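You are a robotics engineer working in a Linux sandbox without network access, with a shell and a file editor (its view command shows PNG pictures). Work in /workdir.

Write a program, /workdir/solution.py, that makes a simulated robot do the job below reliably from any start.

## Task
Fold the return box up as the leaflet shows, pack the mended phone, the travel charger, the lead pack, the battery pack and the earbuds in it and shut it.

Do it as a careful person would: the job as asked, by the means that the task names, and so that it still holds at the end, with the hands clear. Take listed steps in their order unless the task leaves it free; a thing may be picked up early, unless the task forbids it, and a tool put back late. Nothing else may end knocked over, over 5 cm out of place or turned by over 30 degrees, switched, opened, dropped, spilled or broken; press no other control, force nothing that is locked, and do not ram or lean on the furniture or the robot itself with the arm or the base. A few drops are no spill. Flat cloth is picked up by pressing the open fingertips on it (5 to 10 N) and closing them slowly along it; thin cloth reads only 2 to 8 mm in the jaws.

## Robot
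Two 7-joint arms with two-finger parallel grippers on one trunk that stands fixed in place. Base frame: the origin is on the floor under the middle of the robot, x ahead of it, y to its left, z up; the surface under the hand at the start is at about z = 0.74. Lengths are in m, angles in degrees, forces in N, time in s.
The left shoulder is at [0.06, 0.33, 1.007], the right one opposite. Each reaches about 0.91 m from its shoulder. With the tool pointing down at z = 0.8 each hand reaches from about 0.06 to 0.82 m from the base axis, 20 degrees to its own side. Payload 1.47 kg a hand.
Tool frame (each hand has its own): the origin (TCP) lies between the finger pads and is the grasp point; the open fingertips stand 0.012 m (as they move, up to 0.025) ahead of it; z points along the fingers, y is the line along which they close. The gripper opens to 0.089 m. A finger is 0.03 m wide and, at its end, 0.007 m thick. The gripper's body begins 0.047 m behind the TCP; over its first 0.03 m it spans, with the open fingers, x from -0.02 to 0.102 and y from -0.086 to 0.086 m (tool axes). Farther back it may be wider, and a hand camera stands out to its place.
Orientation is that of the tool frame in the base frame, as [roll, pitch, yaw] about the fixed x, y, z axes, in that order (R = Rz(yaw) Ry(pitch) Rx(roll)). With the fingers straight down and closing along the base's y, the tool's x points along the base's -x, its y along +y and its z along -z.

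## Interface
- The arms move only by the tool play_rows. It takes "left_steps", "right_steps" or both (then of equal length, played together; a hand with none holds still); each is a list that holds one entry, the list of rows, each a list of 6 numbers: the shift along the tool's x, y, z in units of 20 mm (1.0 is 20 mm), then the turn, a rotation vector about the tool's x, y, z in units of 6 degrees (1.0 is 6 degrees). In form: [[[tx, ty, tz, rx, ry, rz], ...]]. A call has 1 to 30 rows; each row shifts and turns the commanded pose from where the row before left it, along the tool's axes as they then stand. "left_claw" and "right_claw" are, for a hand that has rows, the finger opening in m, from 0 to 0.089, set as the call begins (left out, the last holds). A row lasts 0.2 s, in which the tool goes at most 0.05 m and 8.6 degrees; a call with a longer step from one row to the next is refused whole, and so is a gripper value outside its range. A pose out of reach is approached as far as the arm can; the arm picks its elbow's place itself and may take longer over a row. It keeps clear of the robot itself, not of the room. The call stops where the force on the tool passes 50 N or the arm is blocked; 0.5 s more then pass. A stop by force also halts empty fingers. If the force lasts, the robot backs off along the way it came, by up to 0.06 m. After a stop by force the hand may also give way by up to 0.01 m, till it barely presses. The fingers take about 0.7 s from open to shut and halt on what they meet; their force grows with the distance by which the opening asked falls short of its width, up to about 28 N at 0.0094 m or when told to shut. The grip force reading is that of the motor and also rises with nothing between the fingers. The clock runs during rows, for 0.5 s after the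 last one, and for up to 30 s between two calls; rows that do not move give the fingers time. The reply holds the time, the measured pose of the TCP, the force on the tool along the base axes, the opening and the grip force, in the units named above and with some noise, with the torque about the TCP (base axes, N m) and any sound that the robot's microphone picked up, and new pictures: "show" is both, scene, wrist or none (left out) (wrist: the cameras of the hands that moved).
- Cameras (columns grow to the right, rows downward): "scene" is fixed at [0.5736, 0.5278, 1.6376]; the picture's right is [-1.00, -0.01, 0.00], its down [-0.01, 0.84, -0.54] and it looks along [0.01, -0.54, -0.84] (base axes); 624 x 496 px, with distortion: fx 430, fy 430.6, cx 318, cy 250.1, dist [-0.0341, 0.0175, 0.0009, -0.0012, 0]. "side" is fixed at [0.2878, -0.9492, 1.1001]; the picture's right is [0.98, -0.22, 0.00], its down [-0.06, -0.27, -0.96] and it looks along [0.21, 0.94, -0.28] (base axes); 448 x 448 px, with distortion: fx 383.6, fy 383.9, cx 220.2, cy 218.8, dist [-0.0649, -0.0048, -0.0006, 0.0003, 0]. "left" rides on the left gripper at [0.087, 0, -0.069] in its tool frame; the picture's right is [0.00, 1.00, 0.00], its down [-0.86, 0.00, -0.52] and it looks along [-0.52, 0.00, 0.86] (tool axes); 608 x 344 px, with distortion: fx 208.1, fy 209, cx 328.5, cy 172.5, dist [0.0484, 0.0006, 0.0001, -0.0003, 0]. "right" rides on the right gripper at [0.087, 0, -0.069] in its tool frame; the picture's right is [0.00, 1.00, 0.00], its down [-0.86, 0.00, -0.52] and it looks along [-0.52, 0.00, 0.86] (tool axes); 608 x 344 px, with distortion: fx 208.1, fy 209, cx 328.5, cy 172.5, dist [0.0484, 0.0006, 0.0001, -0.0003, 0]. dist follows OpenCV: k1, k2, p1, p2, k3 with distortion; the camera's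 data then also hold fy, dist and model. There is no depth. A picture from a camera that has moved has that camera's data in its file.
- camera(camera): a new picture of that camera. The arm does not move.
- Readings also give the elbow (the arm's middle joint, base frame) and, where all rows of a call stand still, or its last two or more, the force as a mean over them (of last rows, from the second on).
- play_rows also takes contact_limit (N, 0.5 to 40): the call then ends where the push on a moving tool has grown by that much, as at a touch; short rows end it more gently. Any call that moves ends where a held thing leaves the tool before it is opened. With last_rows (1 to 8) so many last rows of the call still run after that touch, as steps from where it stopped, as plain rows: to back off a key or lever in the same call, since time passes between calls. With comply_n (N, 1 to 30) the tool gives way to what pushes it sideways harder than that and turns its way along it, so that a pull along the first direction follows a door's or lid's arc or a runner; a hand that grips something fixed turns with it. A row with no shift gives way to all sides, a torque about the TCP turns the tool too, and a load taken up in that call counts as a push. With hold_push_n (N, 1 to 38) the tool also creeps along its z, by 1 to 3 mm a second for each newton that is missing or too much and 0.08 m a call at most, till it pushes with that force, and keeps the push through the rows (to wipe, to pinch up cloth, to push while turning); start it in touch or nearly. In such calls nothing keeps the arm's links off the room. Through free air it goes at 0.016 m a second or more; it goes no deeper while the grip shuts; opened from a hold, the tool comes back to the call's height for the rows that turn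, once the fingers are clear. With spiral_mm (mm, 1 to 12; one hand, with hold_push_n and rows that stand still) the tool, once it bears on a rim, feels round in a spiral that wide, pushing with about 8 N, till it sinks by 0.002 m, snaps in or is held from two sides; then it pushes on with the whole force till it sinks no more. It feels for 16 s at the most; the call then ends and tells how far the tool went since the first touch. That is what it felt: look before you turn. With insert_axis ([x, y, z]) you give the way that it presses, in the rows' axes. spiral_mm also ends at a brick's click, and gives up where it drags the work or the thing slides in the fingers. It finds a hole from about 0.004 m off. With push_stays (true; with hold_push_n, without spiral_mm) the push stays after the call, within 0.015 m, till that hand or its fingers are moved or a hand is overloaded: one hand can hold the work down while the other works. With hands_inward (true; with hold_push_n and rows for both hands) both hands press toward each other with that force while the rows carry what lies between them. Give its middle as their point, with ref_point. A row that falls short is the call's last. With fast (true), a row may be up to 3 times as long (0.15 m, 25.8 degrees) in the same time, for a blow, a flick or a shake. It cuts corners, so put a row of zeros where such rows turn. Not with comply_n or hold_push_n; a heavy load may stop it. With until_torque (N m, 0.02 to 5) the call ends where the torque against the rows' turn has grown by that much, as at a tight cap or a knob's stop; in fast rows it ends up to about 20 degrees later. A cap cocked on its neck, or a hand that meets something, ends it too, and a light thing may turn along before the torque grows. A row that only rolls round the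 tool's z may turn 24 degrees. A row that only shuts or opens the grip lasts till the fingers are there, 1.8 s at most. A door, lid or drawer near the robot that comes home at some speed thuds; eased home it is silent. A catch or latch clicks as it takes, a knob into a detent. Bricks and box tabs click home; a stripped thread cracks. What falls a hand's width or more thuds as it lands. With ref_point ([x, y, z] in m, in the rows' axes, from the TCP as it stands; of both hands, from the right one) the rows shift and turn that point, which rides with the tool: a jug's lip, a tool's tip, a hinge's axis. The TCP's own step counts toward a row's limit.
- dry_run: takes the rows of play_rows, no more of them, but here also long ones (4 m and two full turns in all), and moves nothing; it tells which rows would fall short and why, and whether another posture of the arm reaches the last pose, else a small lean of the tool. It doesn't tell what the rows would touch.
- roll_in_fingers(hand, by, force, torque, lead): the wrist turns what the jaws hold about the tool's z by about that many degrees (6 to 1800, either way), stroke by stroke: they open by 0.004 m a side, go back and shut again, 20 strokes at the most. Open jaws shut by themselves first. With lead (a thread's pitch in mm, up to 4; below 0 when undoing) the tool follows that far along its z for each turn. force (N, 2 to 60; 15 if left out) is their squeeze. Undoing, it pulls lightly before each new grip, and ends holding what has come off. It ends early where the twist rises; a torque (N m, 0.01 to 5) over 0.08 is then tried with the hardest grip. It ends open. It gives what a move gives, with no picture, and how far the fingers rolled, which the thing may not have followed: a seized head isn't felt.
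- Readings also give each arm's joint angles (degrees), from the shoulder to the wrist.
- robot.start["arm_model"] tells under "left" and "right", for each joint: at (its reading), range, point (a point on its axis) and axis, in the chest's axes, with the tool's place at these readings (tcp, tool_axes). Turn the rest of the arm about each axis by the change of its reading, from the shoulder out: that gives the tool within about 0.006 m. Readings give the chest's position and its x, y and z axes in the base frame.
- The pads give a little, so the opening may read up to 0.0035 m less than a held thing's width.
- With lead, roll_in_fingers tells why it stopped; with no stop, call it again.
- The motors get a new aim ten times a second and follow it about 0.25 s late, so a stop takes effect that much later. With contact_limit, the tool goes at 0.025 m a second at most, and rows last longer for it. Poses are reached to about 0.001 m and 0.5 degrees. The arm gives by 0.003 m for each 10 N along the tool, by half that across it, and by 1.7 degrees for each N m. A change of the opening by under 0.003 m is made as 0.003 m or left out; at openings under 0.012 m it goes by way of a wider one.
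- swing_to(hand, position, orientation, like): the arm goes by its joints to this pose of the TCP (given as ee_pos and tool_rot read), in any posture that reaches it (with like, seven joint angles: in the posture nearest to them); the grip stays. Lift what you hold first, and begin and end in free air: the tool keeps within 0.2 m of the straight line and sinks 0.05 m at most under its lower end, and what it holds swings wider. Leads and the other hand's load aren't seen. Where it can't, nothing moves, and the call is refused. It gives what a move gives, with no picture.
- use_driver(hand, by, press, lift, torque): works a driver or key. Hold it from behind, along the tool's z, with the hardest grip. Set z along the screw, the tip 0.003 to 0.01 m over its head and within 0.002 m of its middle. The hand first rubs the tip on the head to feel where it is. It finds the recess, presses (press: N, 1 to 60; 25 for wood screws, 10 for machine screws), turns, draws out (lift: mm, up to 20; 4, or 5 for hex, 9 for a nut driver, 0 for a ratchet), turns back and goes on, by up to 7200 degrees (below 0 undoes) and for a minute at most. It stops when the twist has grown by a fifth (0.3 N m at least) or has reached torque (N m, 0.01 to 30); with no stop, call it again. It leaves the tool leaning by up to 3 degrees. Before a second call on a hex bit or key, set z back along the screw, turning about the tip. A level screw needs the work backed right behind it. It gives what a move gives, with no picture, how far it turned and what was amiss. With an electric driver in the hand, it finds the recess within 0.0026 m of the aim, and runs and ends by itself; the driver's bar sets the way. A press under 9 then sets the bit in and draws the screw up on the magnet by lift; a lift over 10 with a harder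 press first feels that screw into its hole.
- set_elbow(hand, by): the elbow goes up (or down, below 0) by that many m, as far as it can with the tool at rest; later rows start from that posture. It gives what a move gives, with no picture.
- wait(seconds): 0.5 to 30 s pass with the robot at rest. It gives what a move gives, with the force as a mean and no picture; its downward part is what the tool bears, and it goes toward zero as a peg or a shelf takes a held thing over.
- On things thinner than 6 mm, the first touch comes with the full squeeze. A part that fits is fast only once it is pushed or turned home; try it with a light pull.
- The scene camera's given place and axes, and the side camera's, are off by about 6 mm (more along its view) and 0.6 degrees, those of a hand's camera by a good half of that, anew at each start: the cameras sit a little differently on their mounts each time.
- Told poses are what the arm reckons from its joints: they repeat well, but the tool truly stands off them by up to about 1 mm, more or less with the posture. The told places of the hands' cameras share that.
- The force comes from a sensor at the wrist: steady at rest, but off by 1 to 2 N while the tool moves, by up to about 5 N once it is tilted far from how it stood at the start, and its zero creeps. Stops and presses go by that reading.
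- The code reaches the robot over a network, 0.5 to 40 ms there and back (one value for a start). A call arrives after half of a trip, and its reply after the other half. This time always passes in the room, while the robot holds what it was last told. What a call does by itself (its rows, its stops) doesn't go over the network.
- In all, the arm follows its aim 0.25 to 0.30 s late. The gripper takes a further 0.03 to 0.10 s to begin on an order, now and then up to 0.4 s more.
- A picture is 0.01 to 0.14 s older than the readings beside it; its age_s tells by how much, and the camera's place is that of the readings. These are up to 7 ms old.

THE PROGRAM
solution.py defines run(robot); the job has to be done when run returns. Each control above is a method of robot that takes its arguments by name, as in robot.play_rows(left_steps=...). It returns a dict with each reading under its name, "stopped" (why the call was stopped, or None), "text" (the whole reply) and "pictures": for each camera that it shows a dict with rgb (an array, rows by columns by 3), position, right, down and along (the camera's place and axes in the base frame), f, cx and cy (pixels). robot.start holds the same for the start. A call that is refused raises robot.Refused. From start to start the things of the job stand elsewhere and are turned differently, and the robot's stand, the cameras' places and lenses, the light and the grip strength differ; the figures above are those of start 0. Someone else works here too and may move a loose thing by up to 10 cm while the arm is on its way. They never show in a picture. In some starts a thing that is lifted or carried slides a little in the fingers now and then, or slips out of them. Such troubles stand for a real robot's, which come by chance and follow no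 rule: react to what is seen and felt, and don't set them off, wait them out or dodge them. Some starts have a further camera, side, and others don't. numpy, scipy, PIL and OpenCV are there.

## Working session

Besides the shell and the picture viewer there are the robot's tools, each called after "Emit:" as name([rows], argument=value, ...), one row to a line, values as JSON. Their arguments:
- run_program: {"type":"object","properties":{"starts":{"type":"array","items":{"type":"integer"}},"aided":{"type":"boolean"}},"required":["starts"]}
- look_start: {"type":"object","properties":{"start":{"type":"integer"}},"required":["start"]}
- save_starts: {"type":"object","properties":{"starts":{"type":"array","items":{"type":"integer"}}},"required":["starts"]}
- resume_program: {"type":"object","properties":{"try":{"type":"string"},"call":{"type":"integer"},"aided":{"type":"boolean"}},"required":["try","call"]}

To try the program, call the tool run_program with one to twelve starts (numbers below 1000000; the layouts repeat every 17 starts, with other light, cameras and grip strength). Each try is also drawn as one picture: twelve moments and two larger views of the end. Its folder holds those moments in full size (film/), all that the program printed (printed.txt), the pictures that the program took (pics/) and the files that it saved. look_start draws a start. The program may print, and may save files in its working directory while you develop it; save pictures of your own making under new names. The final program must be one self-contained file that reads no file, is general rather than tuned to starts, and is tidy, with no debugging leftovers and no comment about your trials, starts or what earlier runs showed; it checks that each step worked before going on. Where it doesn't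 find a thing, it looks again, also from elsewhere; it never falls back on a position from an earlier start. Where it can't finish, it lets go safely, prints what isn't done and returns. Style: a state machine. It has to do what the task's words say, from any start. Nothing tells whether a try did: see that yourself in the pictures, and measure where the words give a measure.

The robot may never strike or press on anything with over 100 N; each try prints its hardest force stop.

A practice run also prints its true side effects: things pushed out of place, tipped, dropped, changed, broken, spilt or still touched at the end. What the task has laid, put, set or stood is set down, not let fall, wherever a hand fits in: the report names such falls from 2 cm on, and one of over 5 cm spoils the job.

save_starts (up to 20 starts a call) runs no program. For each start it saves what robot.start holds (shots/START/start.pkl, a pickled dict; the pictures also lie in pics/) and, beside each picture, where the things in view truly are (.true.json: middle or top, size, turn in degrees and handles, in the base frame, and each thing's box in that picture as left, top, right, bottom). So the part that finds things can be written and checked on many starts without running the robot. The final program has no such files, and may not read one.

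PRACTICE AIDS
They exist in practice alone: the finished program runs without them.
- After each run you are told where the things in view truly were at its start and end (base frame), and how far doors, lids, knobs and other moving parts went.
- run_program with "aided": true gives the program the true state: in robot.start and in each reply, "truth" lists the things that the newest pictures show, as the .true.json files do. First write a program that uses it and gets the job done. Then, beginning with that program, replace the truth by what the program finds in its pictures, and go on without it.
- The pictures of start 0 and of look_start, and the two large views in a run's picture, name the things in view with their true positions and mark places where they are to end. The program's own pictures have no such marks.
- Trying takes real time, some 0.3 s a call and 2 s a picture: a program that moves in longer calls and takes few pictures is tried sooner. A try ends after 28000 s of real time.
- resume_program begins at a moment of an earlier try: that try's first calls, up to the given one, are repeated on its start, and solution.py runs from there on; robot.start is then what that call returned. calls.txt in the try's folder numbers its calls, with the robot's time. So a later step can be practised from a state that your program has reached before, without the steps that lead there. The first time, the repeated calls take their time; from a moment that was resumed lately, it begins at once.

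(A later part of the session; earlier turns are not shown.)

```bash
cd /workdir && cat src/a_geometry.py src/b_arms.py
```

```text
"""Folds a flat mailer blank into a box, packs five things in it and shuts the lid.

Lengths are in mm, angles in degrees, forces in N. The world frame is the robot's base frame
lifted onto the bench. In the box frame u runs from the front wall to the lid, v to the left
and z up, from the middle of the box's floor.
"""
import enum
import itertools
from collections import Counter, namedtuple

import cv2
import numpy as np
from scipy.optimize import least_squares
from scipy.spatial import cKDTree
from scipy.spatial.transform import Rotation

BENCH_HEIGHT = 740.0
HANDS = ('left', 'right')
SIGN = {'left': 1, 'right': -1}
OTHER = {'left': 'right', 'right': 'left'}


class Trouble(Exception):
    """A step did not go as intended."""


# ---------------------------------------------------------------- frames

def cos(degrees):
    return np.cos(np.radians(degrees))


def sin(degrees):
    return np.sin(np.radians(degrees))


def unit(vectors):
    vectors = np.asarray(vectors, float)
    return vectors / np.maximum(np.linalg.norm(vectors, axis=-1, keepdims=True), 1e-9)


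def rotation(vector):
    return Rotation.from_rotvec(np.radians(vector)).as_matrix()


def frame(position=(0, 0, 0), axes=np.eye(3)):
    result = np.eye(4)
    result[:3, :3], result[:3, 3] = axes, position
    return result


def planar(x, y, yaw):
    return frame((x, y, 0), ((cos(yaw), -sin(yaw), 0), (sin(yaw), cos(yaw), 0), (0, 0, 1)))


def yaw_of(pose):
    return np.degrees(np.arctan2(pose[1, 0], pose[0, 0]))


def place_of(pose):
    return np.array([pose[0, 3], pose[1, 3], yaw_of(pose)])


def shifted(pose, by):
    return frame(by) @ pose


def hinged(point, axis, angle):
    """The motion that turns about a line."""
    axes = rotation(np.multiply(axis, angle))
    return frame(point - axes @ point, axes)


def carry(pose, points):
    """Points taken along by a pose, or by each of a stack of poses."""
    origin = pose[:3, 3] if pose.ndim == 2 else pose[..., None, :3, 3]
    return np.asarray(points, float) @ np.swapaxes(pose[..., :3, :3], -1, -2) + origin


def corners(*spans):
    return np.array(list(itertools.product(*spans)), float)


def lattice(spans, pitch):
    """Points that fill a block, its corners among them."""
    return corners(*(np.linspace(a, b, 1 + int(np.ceil(abs(b - a) / pitch))) for a, b in spans))


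def gap(points, pose, low, high):
    """The distance of points from a block, negative inside it."""
    local = carry(inverse(pose), points)
    beyond = np.maximum(low - local, local - high)
    return length(np.maximum(beyond, 0), axis=-1) + np.minimum(beyond.max(-1), 0)


def excess(value, limit):
    return np.maximum(value - limit, 0)


inverse = np.linalg.inv
length = np.linalg.norm


# ---------------------------------------------------------------- the hand

FINGER_HALF_WIDTH = 14.7
FINGER_THICKNESS = 7.0
EASY_REACH = 615.0
EASY_TWIST = 152.0
SHOULDERS = {hand: np.array([60.0, 330.0 * sign, 1007 - BENCH_HEIGHT]) for hand, sign in SIGN.items()}


def tip_depth(opening):
    """How far the fingertips stand ahead of the TCP; they swing on 55 mm links."""
    return np.sqrt(55.0 ** 2 - (opening / 2 - 9.0) ** 2) - 29.9


def attitude(heading, lean_u=0.0, lean_v=0.0):
    """Fingers down, camera toward `heading`, wrist leaning toward +u and +v."""
    return rotation((-lean_v, lean_u, 0)) @ rotation((0, 0, heading)) @ np.diag([1.0, -1.0, -1.0])


def bearing(poses, hand):
    """The direction from the shoulder to the tool."""
    way = poses[..., :3, 3] - SHOULDERS[hand]
    return np.degrees(np.arctan2(way[..., 1], way[..., 0]))


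def twist(poses, hand):
    """How far the wrist is turned from the middle of its range."""
    heading = np.degrees(np.arctan2(poses[..., 1, 0], poses[..., 0, 0]))
    return (heading - bearing(poses, hand) + 180) % 360 - 180


def angles_of(pose, hand):
    """The inverse of `attitude`, with the heading in the range that this wrist can turn through."""
    up = -pose[:3, 2]
    lean_u, lean_v = unit(up[:2]) * np.degrees(np.arctan2(length(up[:2]), up[2]))
    heading = yaw_of(rotation((-lean_v, lean_u, 0)).T @ pose[:3, :3])
    lowest = bearing(pose, hand) - 180
    return np.array([(heading - lowest) % 360 + lowest, lean_u, lean_v])


def fingertip(point, axes, opening=0.0, edge=(0.0, 0.0)):
    """The tool pose that puts the fingertips' middle, or the given edge of them, at a point."""
    return frame(np.subtract(point, axes @ (*edge, tip_depth(opening))), axes)


def raised(pose, height):
    """A tool pose, lifted until its fingertips are at least at that height."""
    return shifted(pose, excess(height, carry(pose, (0, 0, tip_depth(0)))[2]) * UP)


def finger_blocks(opening):
    """Corner points, in the tool frame, of each finger's pad and of its knuckle."""
    tip, inner = tip_depth(opening), opening / 2
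    blocks = []
    for sign in (-1, 1):
        blocks.append(corners((-15, 15), (sign * inner, sign * (inner + 11)), (tip, tip - 36)))
        blocks.append(np.r_[corners((-16, 16), (sign * inner, sign * (inner + 13)), (tip - 33,)),
                            corners((-19, 19), (sign * inner / 4, sign * (inner + 35)), (tip - 54, -47))])
    return blocks


def hand_outline(opening, pitch):
    """Points, in the tool frame, that fill the fingers, the gripper's body and the camera."""
    tip, inner = tip_depth(opening), opening / 2
    wide = max(55.0, inner + 42)
    blocks = [((-19, 19), (-inner - 33, inner + 33), (tip - 54, tip - 64)),
              ((-22, 35), (-wide, wide), (-47, -82)), ((-52, 0), (-36, 36), (-82, -120)),
              ((50, 110), (-20, 20), (-62, -100))]
    for sign in (-1, 1):
        blocks += [((-15, 15), (sign * inner, sign * (inner + 8)), (tip, tip - 20)),
                   ((-15, 15), (sign * inner, sign * (inner + 13)), (tip - 30, tip - 42))]
    return np.concatenate([lattice(block, pitch) for block in blocks])


def stretch(poses, hand):
    """The distance from the shoulder to the wrist joint that tool poses ask for."""
    along = poses[..., :3, 2]
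    arm = poses[..., :3, 3] - 247 * along - SHOULDERS[hand]
    across = unit(arm - along * np.sum(arm * along, -1, keepdims=True))
    return length(arm - 76 * across, axis=-1)


def strain(poses, hand, spare=0.0):
    """By how much tool poses go beyond what the arm does with ease."""
    return excess(stretch(poses, hand), EASY_REACH - spare) + excess(abs(twist(poses, hand)), EASY_TWIST - spare / 2)


# ---------------------------------------------------------------- the box and the things

CARD = 2.7
Panel = namedtuple('Panel', 'parent hinge outward outline')
UP = np.array([0.0, 0.0, 1.0])


def panel(parent, outward, outline):
    """A panel of the flat blank; its outline begins on the crease that joins it to its parent."""
    outline = np.array(outline, float)
    return Panel(parent, np.r_[outline[0], CARD / 2], np.r_[outward, 0.0], outline)


def strip(parent, near, far):
    """A panel that lies across the blank, from (u, half width) at its crease to its far edge."""
    return panel(parent, (np.sign(near[0]), 0),
                 [(near[0], -near[1]), near, far, (far[0], -far[1])])


def blank_panels():
    panels = {
        'floor': strip(None, (-61.5, 111.5), (61.5, 111.5)),
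        'front wall': strip('floor', (-61.5, 113), (-108.5, 113)),
        'wall top': strip('front wall', (-108.5, 112), (-115.4, 112)),
        'inner wall': strip('wall top', (-115.4, 109), (-160.4, 106.4)),
        'back wall': strip('floor', (61.5, 111), (108.7, 111)),
        'lid': strip('back wall', (108.7, 107.8), (221.4, 107.8)),
        'flap': strip('lid', (221.4, 102.2), (259.8, 90.3)),
    }
    for hand, sign in SIGN.items():
        def mirrored(*points):
            return np.array(points) * (1, sign)
        side = f'{hand} side'
        panels[side] = panel('floor', (0, sign), mirrored(
            (-58, 111.5), (58, 111.5), (58, 158.7), (-58, 158.7)))
        panels[f'{hand} front ear'] = panel(side, (-1, 0), mirrored(
            (-58, 114.5), (-58, 156.7), (-98, 156.7), (-118.2, 146.5), (-118.2, 114.5)))
        panels[f'{hand} back ear'] = panel(side, (1, 0), mirrored(
            (58, 114.5), (58, 156.7), (92.5, 156.7), (112.7, 146.5), (112.7, 114.5)))
        panels[f'{hand} wing'] = panel('lid', (0, sign), mirrored(
            (115, 107.8), (214.8, 107.8), (199.7, 146), (157, 146), (138.8, 136.4), (122.8, 124.3), (116.3, 116)))
        panels[f'{hand} tab'] = panel('inner wall', (-1, 0), mirrored(
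            (-160.4, 45), (-160.4, 78), (-163.4, 78), (-163.4, 45)))
    return panels


PANELS = blank_panels()


def panel_frames(folds):
    """Where each panel's flat coordinates lie in the box frame, given the creases' angles."""
    frames = {None: np.eye(4)}
    for name, part in PANELS.items():
        frames[name] = frames[part.parent]
        if folds.get(name):
            frames[name] = frames[name] @ hinged(part.hinge, np.cross(part.outward, UP), folds[name])
    return frames


def within(outline, points):
    """Which points lie in a convex outline."""
    edges = np.roll(outline, -1, 0) - outline
    offsets = points[:, None, :2] - outline
    turns = edges[:, 0] * offsets[..., 1] - edges[:, 1] * offsets[..., 0]
    return np.all(turns >= 0, 1) | np.all(turns <= 0, 1)


def box_points(folds):
    """Points spread over all panels, in the box frame."""
    frames, points = panel_frames(folds), []
    for name, part in PANELS.items():
        grid = lattice(zip(part.outline.min(0), part.outline.max(0)), 25)
        flat = np.r_[grid[within(part.outline, grid)], part.outline]
        points.append(carry(frames[name], np.c_[flat, np.full(len(flat), CARD / 2)]))
    return np.concatenate(points)


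def box_blocks(box, folds):
    """Each panel but the floor as a block: pose, low corner, high corner."""
    frames = panel_frames(folds)
    return [(box @ frames[name], np.r_[part.outline.min(0), 0], np.r_[part.outline.max(0), CARD])
            for name, part in PANELS.items() if part.parent]


# size: between the jaws, along the pads, high. rounding: of the upright edges and of the others.
# berth: its u and v in the box and the direction in which the jaws close on it there.
Kind = namedtuple('Kind', 'size rounding berth')
THINGS = {
    'mended phone': Kind((44, 98, 16), (7, 1), (24, 0, 0)),
    'travel charger': Kind((42, 36, 23), (3, 2), (-23, 31, 90)),
    'earbuds': Kind((48, 38, 22), (6, 6), (-23.5, -29, 90)),
    'lead pack': Kind((68, 38, 20), (0.5, 0.5), (3, -78, 0)),
    'battery pack': Kind((58, 40, 17), (0.5, 0.5), (2, 77.5, 0)),
}


def hull_of(kind):
    """Points that span a thing's shape, about the middle of its underside."""
    (width, depth, height), (corner, bevel) = kind.size, kind.rounding
    angles = np.r_[0:360:90][:, None] + np.linspace(0.01, 89.99, 4)
    ring = np.stack([cos(angles), sin(angles)], -1).reshape(-1, 2)
    centres = np.sign(ring) * (width / 2 - corner, depth / 2 - corner)
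    return np.array([(*point, height / 2 + end * (height / 2 - bevel * (1 - sin(slope))))
                     for end in (-1, 1) for slope in (0, 35, 70)
                     for point in centres + ring * (corner - bevel * (1 - cos(slope)))])


HULLS = {name: hull_of(kind) for name, kind in THINGS.items()}


def thing_block(name, pose):
    size = np.array(THINGS[name].size, float)
    return pose, size * (-0.5, -0.5, 0), size * (0.5, 0.5, 1)


def berth_of(name):
    return shifted(planar(*THINGS[name].berth), CARD * UP)


def mismatch(pose, other):
    """How far apart two poses of a thing are, and how far turned; a half turn counts as none."""
    x, y, yaw = place_of(inverse(pose) @ other)
    return np.hypot(x, y), abs((yaw + 90) % 180 - 90)


# ---------------------------------------------------------------- the arms

class Slipped(Trouble):
    """What a hand held has left its fingers."""


class Arms:
    """Moves both hands through tool poses and keeps the newest readings."""

    ROW_SHIFT, ROW_TURN, ROWS_PER_CALL = 45.0, 8.2, 30

    def __init__(self, robot):
        self.robot = robot
        self.reading = dict(robot.start)
        self.aim = {hand: self.pose(hand) for hand in HANDS}
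        self.clicks = 0

    def pose(self, hand):
        position = np.multiply(self.reading[f'{hand}_ee_pos'], 1000) - BENCH_HEIGHT * UP
        return frame(position, Rotation.from_euler('xyz', self.reading[f'{hand}_tool_rot'], degrees=True).as_matrix())

    def force(self, hand):
        return np.array(self.reading[f'{hand}_force'], float)

    def opening(self, hand):
        return 1000 * self.reading[f'{hand}_width']

    def note(self, reply):
        self.reading.update(reply)
        self.clicks += sum(line.count('click') for line in reply['text'].splitlines() if line.startswith('heard'))
        return reply

    def wait(self, seconds):
        self.note(self.robot.wait(seconds=seconds))

    def picture(self, hand):
        return self.note(self.robot.camera(camera=hand))['pictures'][hand]

    def paths(self, ways, step):
        """Cuts the hands' ways into equally many rows that keep within the robot's limits."""
        legs = max(map(len, ways.values()))
        paths = {hand: [self.aim[hand]] for hand in ways}
        for leg in range(legs):
            ends = {}
            for hand, way in ways.items():
                ends[hand] = [np.r_[pose[:3, 3], angles_of(pose, hand)]
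                              for pose in (paths[hand][-1], way[min(leg, len(way) - 1)])]
            rows = max(max(length(b[:3] - a[:3]) / step, length(b[3:] - a[3:]) / self.ROW_TURN)
                       for a, b in ends.values())
            rows = max(1, int(np.ceil(rows - 1e-6)))
            while True:
                pieces = {hand: [frame(x[:3], attitude(*x[3:])) for x in np.linspace(a, b, rows + 1)]
                          for hand, (a, b) in ends.items()}
                if all(6 * length(self.row(a, b)[3:]) < 8.55
                       for piece in pieces.values() for a, b in zip(piece, piece[1:])):
                    break
                rows += 1
            for hand, piece in pieces.items():
                paths[hand] += piece[1:]
        return paths

    @staticmethod
    def row(start, end):
        step = inverse(start) @ end
        turn = np.degrees(Rotation.from_matrix(step[:3, :3]).as_rotvec())
        return [float(x) for x in np.r_[step[:3, 3] / 20, turn / 6]]

    def move(self, ways, jaws=None, pause=0, step=ROW_SHIFT, free=False, holding=False, **options):
        """Plays ways (hand: list of poses), then `pause` still rows. Tells whether a touch ended it.

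        `free` says that the ways end in free air, where aim and true pose can be brought into step.
        """
        jaws = jaws or {}
        paths = self.paths({**{hand: [self.aim[hand]] for hand in jaws}, **ways}, step)
        for path in paths.values():
            path += [path[-1]] * pause
        options.update({f'{hand}_claw': float(np.clip(width, 0, 89)) / 1000 for hand, width in jaws.items()})
        done, total = 0, len(next(iter(paths.values()))) - 1
        while done < total:
            last = min(total, done + self.ROWS_PER_CALL)
            for hand, path in paths.items():
                options[f'{hand}_steps'] = [[self.row(*path[i:i + 2]) for i in range(done, last)]]
            reply = self.note(self.robot.play_rows(**options))
            short = 'out of reach' in reply['text']
            for hand, path in paths.items():
                self.aim[hand] = path[last]
            if reply['stopped'] or short or 'hold_push_n' in options or (free and last == total):
                self.aim.update({hand: self.pose(hand) for hand in paths})
            if 'held thing' in str(reply['stopped']):
                if holding:
                    raise Slipped('the load left the fingers')
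                rest = {hand: path[last:] for hand, path in paths.items()}
                return self.move(rest, free=free)
            if reply['stopped'] and 'contact_limit' in options:
                return True
            if reply['stopped'] or short:
                raise Trouble(f'the arm was held up: {reply["stopped"] or "out of reach"}')
            done = last
        return False

    def go(self, hand, *poses, jaws=None, **options):
        way = list(poses) or [self.aim[hand]]
        return self.move({hand: way}, None if jaws is None else {hand: jaws}, **options)

    def swing(self, hand, pose):
        """Goes to a pose by the joints, which leaves the elbow up and the wrist unwound."""
        like = [15 - SIGN[hand] * bearing(pose, hand), 5, -15, 115, 0, 60, SIGN[hand] * twist(pose, hand)]
        self.note(self.robot.swing_to(
            hand=hand, position=((pose[:3, 3] + BENCH_HEIGHT * UP) / 1000).tolist(), like=[float(x) for x in like],
            orientation=Rotation.from_matrix(pose[:3, :3]).as_euler('xyz', degrees=True).tolist()))
        self.aim[hand] = self.pose(hand)

    def is_cramped(self, hand):
        joints = self.reading[f'{hand}_joint angles']
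        return joints[1] < -50 or abs(joints[2]) > 70 or abs(joints[4]) > 80

    def above(self, hand, height):
        return raised(self.aim[hand], height)

    def press(self, hand, force, drift=(0, 0, 0)):
        """Presses down and keeps the push on. The hand draws back as the arm's give would creep outward."""
        pose = self.aim[hand]
        back = unit((SHOULDERS[hand] - pose[:3, 3]) * (1, 1, 0)) * force * 0.175 + drift
        self.go(hand, *[shifted(pose, back * share) for share in (0, 0, 0, 0.33, 0.67, 1)], pause=2,
                hold_push_n=force, push_stays=True, insert_axis=[float(x) for x in -pose[2, :3]])
```

```bash
cd /workdir && cat src/f_steps.py
```

```text
# ---------------------------------------------------------------- tool poses in the box frame

class Crease:
    """The tool poses that put a fingertip's edge against the panel beyond a crease."""

    def __init__(self, point, outward, span, heading):
        self.point, self.span = np.r_[point, 0.0], span
        self.outward, self.axes = np.array([cos(outward), sin(outward), 0]), attitude(heading)

    def at(self, out, height, opening=0.0):
        edge = -(self.outward @ self.axes)[:2] * (FINGER_HALF_WIDTH, FINGER_THICKNESS + opening / 2)
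        return fingertip(self.point + out * self.outward + height * UP, self.axes, opening, edge)

    def arc(self, angle, radius):
        return self.at(radius * cos(angle), radius * sin(angle) + np.interp(angle, (60, 180), (0, CARD)))

    def beside(self, height):
        return self.at(self.span + 6, height)


# One hand works the crease while the other holds the blank down at `hold`, with a `drift` that
# readies it for the worker's push. Card springs back, so a panel is bent well past its place.
Fold = namedtuple('Fold', 'hand crease hold force drift preload peak')
FOLDS = {
    'front wall': Fold('left', Crease((-61.5, 62.5), 180, 101.5, 90),
                       fingertip((20, -50, 0), attitude(0, 0, -14)), 30, (-2, 0, 0), 8, None),
    'flap': Fold('left', Crease((221.4, 10), 0, 38.5, 90),
                 fingertip((125, 0, 0), attitude(-90, -25)), 30, (2, 0, 0), 14, 110),
    **{f'{hand} {part}': Fold(hand, Crease((u, v * sign), 90 * sign, span, -90 * sign),
                              fingertip((hold_u, -hold_v * sign, 0), attitude(0, 0, -12 * sign)),
                              28, (0, 2 * sign, 0), 12, peak)
       for hand, sign in SIGN.items()
       for part, u, v, span, hold_u, hold_v, peak in (('side', -15, 111.5, 47.2, 20, 62, 148),
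                                                      ('wing', 179, 107.8, 38, 175, 58, 160))},
}
FRONT_PANELS = ('front wall', 'wall top', 'inner wall', 'left tab', 'right tab')
EARS = {'front': -1, 'back': 1}
LID_HINGE = np.array([61.5, 0, 48.6])
LID_DEPTH = 112.7
FLAP_DEPTH = 39.0
TUCK_OPENING = 70.0
WALL_PRESS = fingertip((-58, 0, 55), attitude(0))
SIDE_GRIP = frame((0, 111.5, 42), attitude(0))
WING_GRIP = frame((168, 106, 31), attitude(0))
FLOOR_HOLD = fingertip((20, -20, 0), attitude(-90, -10, -15))
LOOKOUT = {hand: fingertip((50, 120 * sign, 190), attitude(0, -20)) for hand, sign in SIGN.items()}
CLOSE_UPS = [{hand: fingertip((10, 115 * sign, height), attitude(heading * sign)) for hand, sign in SIGN.items()}
             for height, heading in ((90, 0), (110, 85))]
FAR_LOOKOUT = {hand: fingertip((510, 170 * sign, 210), attitude(0, -36)) for hand, sign in SIGN.items()}
REST = {hand: fingertip((400, 300 * sign, 220), attitude(0)) for hand, sign in SIGN.items()}


def behind_ear(hand, ear, angle):
    """The pose in which the fingers lie against the outside of an upright side's ear at that angle.

    They rise as the ear turns, which keeps its lower edge from digging into the card below.
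    """
    sign, end = SIGN[hand], EARS[ear]
    axes = attitude(-sign * (90 if ear == 'front' else 135), 0, -4 * sign)
    along = np.array([end * cos(angle), -sign * sin(angle), 0])
    outward = np.array([end * sin(angle), sign * cos(angle), 0])
    fingers = np.r_[corners((-15, 15), (-7, 7), (0,)), corners((-15, 15), (-11, 11), (-35,))] @ axes.T
    root = np.array([58 * end, 111.5 * sign, np.interp(angle, (0, 100), (9, 22))])
    return fingertip(root + 36 * along + (CARD / 2 - np.min(fingers @ outward)) * outward, axes)


def astride(near, far, height):
    """The pose in which the open jaws stand on both sides of the front wall."""
    return fingertip(((near + far) / 2, 62.5, height), attitude(90), far - near)


def lid_pusher(u, height, lean=0):
    return fingertip((u, 20, height), attitude(0, 0, lean), edge=(-FINGER_HALF_WIDTH, 0))


def on_lid(angle, radius):
    """The pose that holds the lid at that angle from the upright, leaning aside for the other hand."""
    u, _, height = LID_HINGE + rotation((0, -angle, 0)) @ (CARD / 2, 0, radius)
    return lid_pusher(u, height, min(25, angle / 2))


def tucker(u, height, lean=0):
    return fingertip((u, 0, height), attitude(180, lean), TUCK_OPENING, (-FINGER_HALF_WIDTH, 0))


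def lifted_wing(angle, rise=0.0):
    return hinged(PANELS['back wall'].hinge, (0, -1, 0), angle) @ shifted(WING_GRIP, rise * UP)


# ---------------------------------------------------------------- the steps of the job

State = enum.Enum('State', 'SURVEY LOOK PARK SLIDE SIDE FRONT_WALL FOLD RAISE_LID PACK SHUT RECOVER DONE')

# folds: the angle at which the step leaves each crease, and the least that counts as done.
# poses: the (hand, pose) pairs for which the step needs reach and room.
Step = namedtuple('Step', 'name state folds poses')


def fold_poses(name):
    hand, crease, hold = FOLDS[name][:3]
    return [(hand, crease.beside(0)), (hand, crease.beside(80)), (OTHER[hand], hold)]


def side_step(hand):
    sweeps = [(hand, behind_ear(hand, ear, angle)) for ear in EARS for angle in (-45, -20, 10, 60)]
    return Step(f'{hand} side', State.SIDE,
                {f'{hand} side': (82, 66), **{f'{hand} {ear} ear': (78, 50) for ear in EARS}},
                fold_poses(f'{hand} side') + sweeps)


SHUT_POSES = [('left', lid_pusher(205, 160)), ('left', lid_pusher(205, 70)), ('left', lifted_wing(0)),
              ('right', tucker(-90, 40, -22)), ('right', tucker(-85, 78))]
STEPS = [
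    side_step('left'), side_step('right'),
    Step('front wall', State.FRONT_WALL, {'front wall': (89.5, 78), 'wall top': (86, 65), 'inner wall': (94, 65)},
         fold_poses('front wall')),
    *(Step(name, State.FOLD, {name: angles}, fold_poses(name))
      for name, angles in (('left wing', (94, 78)), ('right wing', (94, 78)), ('flap', (53, 35)))),
    Step('raising the lid', State.RAISE_LID, {'back wall': (37, 24)}, SHUT_POSES),
    Step('packing', State.PACK, {}, SHUT_POSES),
    Step('shutting the lid', State.SHUT, {'back wall': (88, 80), 'lid': (92, 82), 'flap': (86, 70)}, SHUT_POSES),
]
```

```bash
cd /workdir && cat src/h_job.py
```

```text
# ---------------------------------------------------------------- the job

class Job:
    """A state machine. After every action LOOK checks the result and chooses the next action."""

    TRIES_PER_STEP = 4
    TROUBLES_ALLOWED = 25
    CREASE_DWELL = 6

    def __init__(self, robot):
        self.robot, self.arms = robot, Arms(robot)
        self.mounts = {hand: np.zeros(6) for hand in HANDS}
        self.box = self.bench = self.place = self.zone = None
        self.folds, self.things, self.packed = {}, {}, set()
        self.steps, self.tries, self.unchecked = list(STEPS), Counter(), False

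    @property
    def step(self):
        return self.steps[0]

    def run(self):
        actions = {State.SURVEY: self.survey, State.LOOK: self.look, State.PARK: self.park, State.SLIDE: self.slide,
                   State.SIDE: self.fold_side, State.FRONT_WALL: self.fold_front_wall, State.FOLD: self.fold_panel,
                   State.RAISE_LID: self.raise_lid, State.PACK: self.pack, State.SHUT: self.shut,
                   State.RECOVER: self.recover}
        state = State.SURVEY
        while state is not State.DONE:
            try:
                state = actions[state]()
            except (Trouble, self.robot.Refused) as trouble:
                print(f'{state.name} ({self.step.name}): {trouble}')
                self.tries['troubles'] += 1
                state = State.RECOVER if self.tries['troubles'] <= self.TROUBLES_ALLOWED else State.DONE
        self.finish()

    def recover(self):
        """Lets go and lifts the hands, one after the other."""
        for hand in sorted(HANDS, key=lambda hand: abs(self.arms.force(hand)[2])):
            self.arms.aim[hand] = self.arms.pose(hand)
            opening = self.arms.opening(hand)
            if opening > 1:
                self.arms.go(hand, jaws=opening + 8, pause=3)
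            self.arms.go(hand, self.arms.above(hand, 170), step=25, free=True)
        return State.LOOK if self.bench else State.SURVEY

    def finish(self):
        try:
            if self.steps:
                print('Not done:', ', '.join(step.name for step in self.steps))
                self.recover()
            self.arms.move({hand: [REST[hand]] for hand in HANDS})
        except (Trouble, self.robot.Refused) as trouble:
            print(f'The hands did not reach their rest: {trouble}')

    # ------------------------------------------------------------ moving about the box

    def follow(self, hand, *poses, **options):
        return self.arms.go(hand, *(self.box @ pose for pose in poses), **options)

    def together(self, ways, jaws=None, **options):
        return self.arms.move({hand: [self.box @ pose for pose in way] for hand, way in ways.items()}, jaws, **options)

    def felt(self, hand):
        return self.arms.force(hand) @ self.box[:3, :3]

    def lift(self, height):
        self.arms.move({hand: [self.arms.above(hand, height)] for hand in HANDS}, free=True)

    # ------------------------------------------------------------ looking

    def view(self, hand, picture=None):
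        picture = picture or self.arms.picture(hand)
        return View(picture, self.arms.pose(hand), self.arms.opening(hand), self.mounts[hand])

    def views_from(self, poses):
        self.arms.move({hand: [pose] for hand, pose in poses.items()}, dict.fromkeys(poses, 0), pause=2, free=True)
        return [self.view(hand) for hand in poses]

    def level_at(self, spot):
        """The height at which a thing would lie at a spot, or None where none can."""
        if within(PANELS['floor'].outline, carry(inverse(self.box), [spot]))[0]:
            return CARD
        if self.bench is None:
            return 0 if 200 < spot[0] < 900 and abs(spot[1]) < 600 else None
        return 0 if spot[0] > self.bench.edge and self.bench.room(spot * (1, 1, 0)) > -15 else None

    def notice(self, views):
        for name in THINGS:
            pose = find_thing(views, name, self.level_at)
            phone = self.things.get('mended phone') if name == 'travel charger' else None
            if pose is not None and (phone is None or gap(pose[:3, 3], *thing_block('mended phone', phone)) > 5):
                self.things[name] = pose

    def track(self, ignoring=()):
        """Follows the box through the small shifts that working on it brings about."""
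        box = refit_box([self.view(hand) for hand in HANDS], self.box, self.folds,
                        [name for name in PANELS if name not in ignoring])
        if box is None:
            raise Trouble('the box is not where it was')
        self.box = box

    def wide_views(self):
        return self.views_from(REST) + self.views_from(FAR_LOOKOUT)

    def survey(self):
        """Finds the blank, the things and the bench's room, and how the hand cameras sit on their mounts."""
        start = self.robot.start['pictures']
        views = [self.view(hand, None if self.tries['troubles'] else start.get(hand)) for hand in HANDS]
        for hand in sorted(HANDS, key=lambda hand: SIGN[hand] * self.arms.aim[hand][1, 3]):
            self.arms.swing(hand, REST[hand])
        views += self.wide_views()
        self.box = find_box(views, {})
        if self.box is None:
            raise Trouble('the blank is not in sight')
        for poses in (LOOKOUT, *CLOSE_UPS):
            views += self.views_from({hand: self.box @ poses[hand] for hand in HANDS})
        self.box = fit_box(views, self.box, {}, (9, 4, 2), mounts=list(self.mounts.values()))
        if agreement(views, self.box, {}) < 0.6:
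            raise Trouble('the blank does not show clearly')
        self.notice(views[2:8])
        self.bench = Bench(views, self.box, self.things)
        return State.LOOK

    def overview(self):
        self.lift(100)
        views = self.views_from({hand: self.box @ LOOKOUT[hand] for hand in HANDS})
        for hand in HANDS:
            if self.arms.is_cramped(hand):
                self.arms.swing(hand, self.box @ LOOKOUT[hand])
        return [self.bench.cropped(view) for view in views]

    def locate(self, views):
        """Measures the box's pose, and the creases that were last worked on. Tells whether it could."""
        expected = {name: angles[0] for name, angles in self.step.folds.items()} if self.unchecked else {}
        for has_strayed in (False, True):
            box = scan_places(views, self.box, self.folds) if has_strayed else self.box
            box = refit_box(views, box, {**self.folds, **scan_folds(views, box, self.folds, expected)})
            if box is not None:
                self.folds.update(scan_folds(views, box, self.folds, expected))
                self.box, self.unchecked = fit_box(views, box, self.folds, (3, 2)), False
                return True
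        return False

    def step_is_done(self):
        if self.step.state is State.PACK:
            return self.packed == set(THINGS)
        return all(self.is_folded(name) for name in self.step.folds)

    def is_folded(self, name):
        return self.folds.get(name, 0) >= self.step.folds[name][1]

    def is_in_berth(self, name):
        if name not in self.things:
            return False
        away, turned = mismatch(self.box @ berth_of(name), self.things[name])
        return away < 5 and turned < 8

    def look(self):
        views = self.overview()
        if not self.locate(views) and not self.locate(views + [self.bench.cropped(view) for view in self.wide_views()]):
            raise Trouble('the box is not in sight')
        self.things.update({name: self.box @ berth_of(name) for name in self.packed})
        if self.step.state is not State.SHUT:
            self.notice(views)
            self.packed = {name for name in THINGS if self.is_in_berth(name)}
        if self.step_is_done():
            self.steps.pop(0)
        if not self.steps or self.tries[self.step.name] >= self.TRIES_PER_STEP:
            return State.DONE
        loose = {name: pose for name, pose in self.things.items() if name not in self.packed}
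        may_slide = self.is_upright('left side') and not self.folds.get('back wall') and self.tries['slide', self.step.name] < 3
        self.place = choose_place(self.box, self.folds, self.steps, self.bench, loose) if may_slide else self.box
        self.zone = work_zone(self.box, self.place, self.folds, self.step)
        if in_the_way(self.zone, loose):
            return State.PARK
        if self.place is not self.box:
            return State.SLIDE
        if self.step.folds:
            self.tries[self.step.name] += 1
            self.unchecked = True
        return self.step.state

    def is_upright(self, name):
        return self.folds.get(name, 0) > 70

    # ------------------------------------------------------------ folding

    def hold(self, fold):
        """Holds the blank down with one hand and brings the other over the panel's edge."""
        holder, beside = OTHER[fold.hand], fold.crease.beside
        self.together({holder: [raised(fold.hold, height) for height in (90, 25, 11, 5)],
                       fold.hand: [beside(90), beside(30)]}, dict.fromkeys(HANDS, 0))
        self.arms.press(holder, fold.force, self.box[:3, :3] @ fold.drift)

    def bench_level(self, hand, crease, zero):
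        """The aim's height at which the fingertip beside a panel just touches the bench."""
        for level in (-0.5, -1.5):
            self.follow(hand, crease.beside(level), pause=2)
            push = (self.felt(hand) - zero)[2]
            if push > 0.8:
                return level + excess(push, 1.2) / 3.3
        return 0.3

    def engage(self, hand, crease, preload, level=None):
        """Pushes a fingertip straight against a flat panel's cut edge, so that friction will take the edge along.

        Returns the shift of the hand's aim that gives this push, and the force as it reads without any.
        """
        if self.follow(hand, crease.beside(3), contact_limit=6):
            raise Trouble('something lies beside the panel')
        self.follow(hand, pause=2)
        zero = self.felt(hand)
        if level is None:
            level = self.bench_level(hand, crease, zero)
            shift = level * UP - crease.outward * preload / 1.7
        else:
            shift = level * UP
        self.follow(hand, crease.at(crease.span + 3, level), shifted(crease.at(crease.span, 0), shift), pause=2)
        for _ in range(3):
            force = self.felt(hand) - zero
            error = (force - crease.outward * preload) * (1, 1, 0)
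            if length(error) < 2 and force[2] < 3:
                break
            shift += error / 2.2 + UP * excess(force[2], 1.5) / 4
            self.follow(hand, shifted(crease.at(crease.span, 0), shift), pause=2)
        return shift, zero

    def bend(self, name):
        """Breaks a panel's crease by its edge, gets under the edge and bends the panel over."""
        hand, crease, *_, preload, peak = FOLDS[name]
        span, grip = crease.span, crease.span - 9
        self.track()
        for attempt in range(3):
            if attempt or self.folds.get(name, 0) < 12:
                shift, zero = self.engage(hand, crease, preload + 2 * attempt)
                self.follow(hand, *(shifted(crease.arc(angle, span), shift * (1 + angle / 250))
                                    for angle in (3, 8, 15, 23, 32)), pause=1)
            self.follow(hand, crease.beside(16), crease.beside(5), crease.beside(2), pause=2)
            zero = self.felt(hand)
            self.follow(hand, *(crease.at(span * cos(angle) - np.interp(angle, (45, 90), (5, 0)),
                                          max(1.5, span * sin(angle) - 9))
                                for angle in (15, 22, 30, 38, 48, 58, 70, 82)), pause=2)
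            if length(self.felt(hand) - zero) > 1.2:
                break
            self.follow(hand, crease.at(10, span + 12), crease.beside(span + 12), crease.beside(30))
        else:
            raise Trouble(f'the {name} does not come up')
        self.follow(hand, *(crease.arc(angle, grip) for angle in (*np.arange(95, peak - 8, 13), peak - 7, peak)), pause=1)
        if peak > 120:
            self.arms.wait(self.CREASE_DWELL)
        self.follow(hand, *(crease.arc(angle, grip) for angle in np.arange(peak - 18, 100, -18)),
                    crease.arc(85, span - 4), crease.arc(72, span + 3), raised(crease.arc(72, span + 20), 75), pause=1)

    def fold_panel(self):
        self.hold(FOLDS[self.step.name])
        self.bend(self.step.name)
        return State.LOOK

    def fold_side(self):
        """Stands a side up and bends both its ears inward."""
        name, hand = self.step.name, FOLDS[self.step.name].hand
        self.hold(FOLDS[name])
        if not self.is_folded(name):
            self.bend(name)
        for ear in EARS:
            if not self.is_folded(f'{hand} {ear} ear'):
                start = behind_ear(hand, ear, -45)
                self.arms.go(hand, self.arms.above(hand, 75))
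                self.follow(hand, raised(start, 75), raised(start, 22), start,
                            *(behind_ear(hand, ear, angle) for angle in np.linspace(-30, 142, 12)))
                self.arms.wait(4)
                self.follow(hand, *(behind_ear(hand, ear, angle) for angle in (127, 112, 97)),
                            raised(behind_ear(hand, ear, 97), 75))
        return State.LOOK

    def fold_front_wall(self):
        """Stands the front wall up, rolls its inner half over the ears and clicks the tabs into the floor."""
        fold = FOLDS['front wall']
        hand, crease, span = fold.hand, fold.crease, fold.crease.span

        def arc(angle, radius):
            return crease.at(radius * cos(angle), radius * sin(angle))

        def over_top(angle, radius, opening=0):
            return crease.at(radius * cos(angle) - 1, 48.4 + radius * sin(angle), opening)

        self.hold(fold)
        self.track(ignoring=FRONT_PANELS[1:] if self.folds.get('wall top') else ())
        shift, zero = self.engage(hand, crease, fold.preload)
        self.follow(hand, *(shifted(arc(angle, span - np.interp(angle, (0, 5, 12, 20, 26), (0, 1, 4, 8, 12))), shift)
                            for angle in (2, 5, 8, 12, 16, 20, 23, 26)), pause=2)
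        for extra in (4, 8, 12, 16):
            self.follow(hand, shifted(arc(26 + extra / 2, span - 12 - extra), shift), pause=2)
            if (zero - self.felt(hand))[0] < 8:
                break
        self.follow(hand, arc(20, span), crease.at(span + 8, 28), pause=2)
        self.track(ignoring=FRONT_PANELS)
        shift, zero = self.engage(hand, crease, 6, level=1.5)
        for angles in ((3, 7, 12, 17, 22), (28, 35, 42, 50, 60, 70, 80, 90, 100)):
            self.follow(hand, *(shifted(arc(angle, span - np.interp(angle, (0, 12, 22, 42, 60, 100), (0, 6, 12, 20, 24, 21))),
                                        shift * np.interp(angle, (30, 70), (1, 0))) for angle in angles), pause=2)
        self.follow(hand, over_top(125, 38), over_top(140, 40), pause=2)
        if length(self.felt(hand) - zero) < 0.8:
            raise Trouble('the front wall does not come up')
        self.track(ignoring=FRONT_PANELS)
        self.follow(hand, over_top(140, 40, 58), jaws=58, pause=2)
        self.follow(hand, over_top(155, 41, 58), over_top(170, 41, 58), over_top(180, 42, 58))
        for near, far, height in ((-83, -25, 40), (-74, -26, 36), (-66, -26, 32), (-64, -28, 25), (-65, -28, 14),
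                                  (-65, -28, 6), (-66, -35, 6), (-66, -42, 6), (-65, -49, 6), (-63.5, -54, 6)):
            self.follow(hand, astride(near, far, height), jaws=far - near, pause=2)
            if (self.felt(hand) - zero)[2] > 25:
                raise Trouble('the inner wall does not go down')
        self.follow(hand, jaws=0, pause=3)
        self.follow(hand, astride(-64.5, -56, 6), pause=2)
        self.follow(hand, jaws=30, pause=3)
        self.arms.go(hand, self.arms.above(hand, 80))
        self.together({hand: [raised(WALL_PRESS, 80)], OTHER[hand]: [raised(fold.hold, 90), LOOKOUT[OTHER[hand]]]}, {hand: 0})
        for v, force in ((0, 12), (62, 20), (-62, 20)):
            spot = shifted(WALL_PRESS, (0, v, 0))
            self.arms.go(hand, self.arms.above(hand, 62))
            self.follow(hand, raised(spot, 62), spot)
            self.arms.press(hand, force)
            if self.arms.clicks >= 2:
                break
        return State.LOOK

    def raise_lid(self):
        """Takes the lid by a wing and swings it up far enough for the back wall to stay raised."""
        self.together({'right': [raised(FLOOR_HOLD, height) for height in (90, 25, 11, 5)],
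                       'left': [lifted_wing(0, 90), lifted_wing(0, 50)]}, {'right': 0, 'left': 30})
        self.arms.press('right', 15)
        start = self.folds.get('back wall', 0)
        self.follow('left', lifted_wing(start, 50), lifted_wing(start, 20), lifted_wing(start), pause=1)
        self.follow('left', jaws=0, pause=3)
        self.follow('left', *(lifted_wing(angle) for angle in np.linspace(start, 84, 11)))
        self.arms.wait(2)
        self.follow('left', *(lifted_wing(angle) for angle in (72, 60, 50, 42)))
        self.follow('left', jaws=30, pause=3)
        self.follow('left', lifted_wing(42, 50), fingertip((100, 130, 170), attitude(0)))
        return State.LOOK

    def slide(self):
        """Takes the box by its left side and slides it to where the next step can be done."""
        self.tries['slide', self.step.name] += 1
        self.follow('left', shifted(SIDE_GRIP, 60 * UP), jaws=30)
        self.arms.go('right', REST['right'])
        self.follow('left', SIDE_GRIP, pause=1)
        self.follow('left', jaws=0, pause=3)
        if not 0.3 < self.arms.opening('left') < 6:
            raise Trouble('the side is not between the fingers')
        way = [planar(*values) for values in np.linspace(place_of(self.box), place_of(self.place), 6)]
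        self.arms.go('left', *(shifted(box @ SIDE_GRIP, UP) for box in way), step=12, pause=1)
        self.box = self.place
        self.follow('left', jaws=30, pause=3)
        return State.LOOK

    # ------------------------------------------------------------ carrying things

    def blocks_beside(self, name):
        return [thing_block(other, pose) for other, pose in self.things.items() if other != name]

    def plan(self, name, goals):
        return plan_transfer(name, self.things[name], goals, self.bench,
                             self.blocks_beside(name) + box_blocks(self.box, self.folds))

    def parking_plan(self, name):
        zone = np.r_[self.zone, carry(self.box, box_points(self.folds)), carry(self.place, box_points(self.folds))]
        return self.plan(name, parking_goals(name, self.things[name], self.box, zone, self.bench, self.blocks_beside(name)))

    def packing_plan(self, name):
        direct = self.plan(name, [(0, self.box @ berth_of(name) @ planar(0, 0, turn)) for turn in (0, 180)])
        if direct.cost < 20 or self.tries['carry', name] > 1:
            return direct
        return min(direct, self.parking_plan(name), key=lambda transfer: transfer.cost)

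    def park(self):
        loose = {name: pose for name, pose in self.things.items() if name not in self.packed}
        return self.transfer(in_the_way(self.zone, loose)[0], self.parking_plan)

    def pack(self):
        name = next(name for name in THINGS if name not in self.packed)
        if name not in self.things:
            self.search(name)
        return self.transfer(name, self.packing_plan)

    def search(self, name):
        for x, y, lean in ((380, 150, 0), (420, 380, -15), (520, 200, -36), (480, 380, -36)):
            self.notice(self.views_from({hand: fingertip((x, y * SIGN[hand], 230), attitude(0, lean)) for hand in HANDS}))
            if name in self.things:
                return
        raise Trouble(f'the {name} is not in sight')

    def gate(self, tool):
        """A tool pose drawn forward of the lid and the leaflet, where the hand has room to turn."""
        return shifted(tool, -excess(carry(inverse(self.box), tool[:3, 3])[0], 10) * self.box[:3, 0])

    def approach(self, name, plan_for):
        """Brings the open jaws over a thing, following it if it turns out to lie elsewhere."""
        for _ in range(4):
            transfer, known = plan_for(name), self.things.pop(name)
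            hand, tool = transfer.hand, known @ transfer.grip
            self.lift(APPROACH_HEIGHT)
            high = raised(tool, APPROACH_HEIGHT)
            self.arms.go(OTHER[hand], REST[OTHER[hand]])
            self.arms.go(hand, raised(self.gate(high), 150), high, raised(tool, HOVER_HEIGHT),
                         jaws=transfer.width + 16, pause=2, free=True)
            seen = find_thing([self.view(hand)], name, self.level_at)
            if seen is None:
                raise Trouble(f'the {name} is not where it was')
            self.things[name] = min((seen @ planar(0, 0, turn) for turn in (0, 180)), key=lambda pose: length(pose - known))
            away, turned = mismatch(known, seen)
            if away < 8 and turned < 10:
                return transfer
        raise Trouble(f'the {name} does not lie still')

    def transfer(self, name, plan_for):
        """Picks a thing up and sets it down at the goal of a plan."""
        _, hand, width, grip, goal = self.approach(name, plan_for)
        self.tries['carry', name] += 1
        source = self.things.pop(name)
        tool = source @ grip
        self.arms.go(hand, raised(tool, 45), raised(tool, THINGS[name].size[2] + 10))
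        if self.arms.go(hand, tool, contact_limit=6):
            raise Trouble(f'the fingers met something on the way down to the {name}')
        self.arms.go(hand, jaws=0, pause=4)
        if abs(self.arms.opening(hand) - width) > 5:
            raise Trouble(f'the {name} is not between the fingers')
        self.check_load(hand, name, grip)
        try:
            lifted = shifted(tool, 57 * UP)
            self.arms.go(hand, lifted, self.gate(lifted), shifted(goal @ grip, 55 * UP), pause=2, holding=True)
            self.check_load(hand, name, grip)
            self.set_down(hand, goal @ grip, width)
        except Slipped:
            raise
        except Trouble:
            self.arms.go(hand, self.arms.above(hand, HOVER_HEIGHT), shifted(tool, 57 * UP), holding=True)
            self.set_down(hand, tool, width)
            raise
        self.things[name] = goal
        return State.LOOK

    def check_load(self, hand, name, grip):
        self.view(hand)

    def set_down(self, hand, tool, width):
        self.arms.go(hand, shifted(tool, 50 * UP), shifted(tool, 26 * UP), holding=True)
        self.arms.go(hand, shifted(tool, -1.5 * UP), contact_limit=3, holding=True)
        if (self.arms.pose(hand) - tool)[2, 3] > 9:
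            raise Trouble('something is in the way of the load')
        self.arms.go(hand, jaws=width + 5, pause=3)
        self.arms.go(hand, self.arms.above(hand, 80), pause=1, free=True)

    # ------------------------------------------------------------ shutting

    def shut(self):
        """One hand pushes the lid over; the other keeps the box from sliding, then tucks the flap in."""
        self.together({'left': [lid_pusher(205, 175)], 'right': [tucker(-75, 120, -22)]},
                      {'left': 0, 'right': TUCK_OPENING})
        self.together({'left': [lid_pusher(205, 100), lid_pusher(195, 70)],
                       'right': [tucker(-75, 40, -22), tucker(-63.5, 40, -22)]})
        self.follow('left', *(lid_pusher(59.5 + 159 * cos(angle), 159 * sin(angle) - 25) for angle in range(40, 91, 10)))
        self.follow('left', *(on_lid(angle, radius) for angle, radius in
                              ((10, 80), (20, 75), (30, 68), (40, 60), (50, 55), (56, 50), (60, 50))), pause=1)
        self.check_push('left', 15)
        hinge_u, _, hinge_height = LID_HINGE + rotation((0, -60, 0)) @ (0, 0, LID_DEPTH)
        self.follow('right', tucker(-90, 45, -22), tucker(-85, 78))
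        self.follow('right', *(tucker(hinge_u - FLAP_DEPTH * sin(angle) - CARD / 2,
                                      max(54, hinge_height + FLAP_DEPTH * cos(angle) - 12))
                               for angle in (113, 122, 130, 138, 146, 154, 162)), pause=1)
        self.check_push('right', 20)
        for angle, u in ((66, -49), (72, -49), (78, -51)):
            self.together({'left': [on_lid(angle, 50)], 'right': [tucker(u, 54)]}, pause=1)
            self.check_push('left', 25)
        self.follow('right', tucker(-65, 56), tucker(-65, 85))
        self.follow('left', on_lid(84, 50))
        self.follow('right', tucker(-38, 85), tucker(-38, 65), tucker(-38, 56))
        self.arms.press('right', 12)
        self.follow('left', lid_pusher(0, 100, 25))
        self.arms.wait(8)
        return State.LOOK

    def check_push(self, hand, limit):
        if length(self.arms.force(hand)) > limit:
            raise Trouble('the lid jams')


def run(robot):
    Job(robot).run()
```

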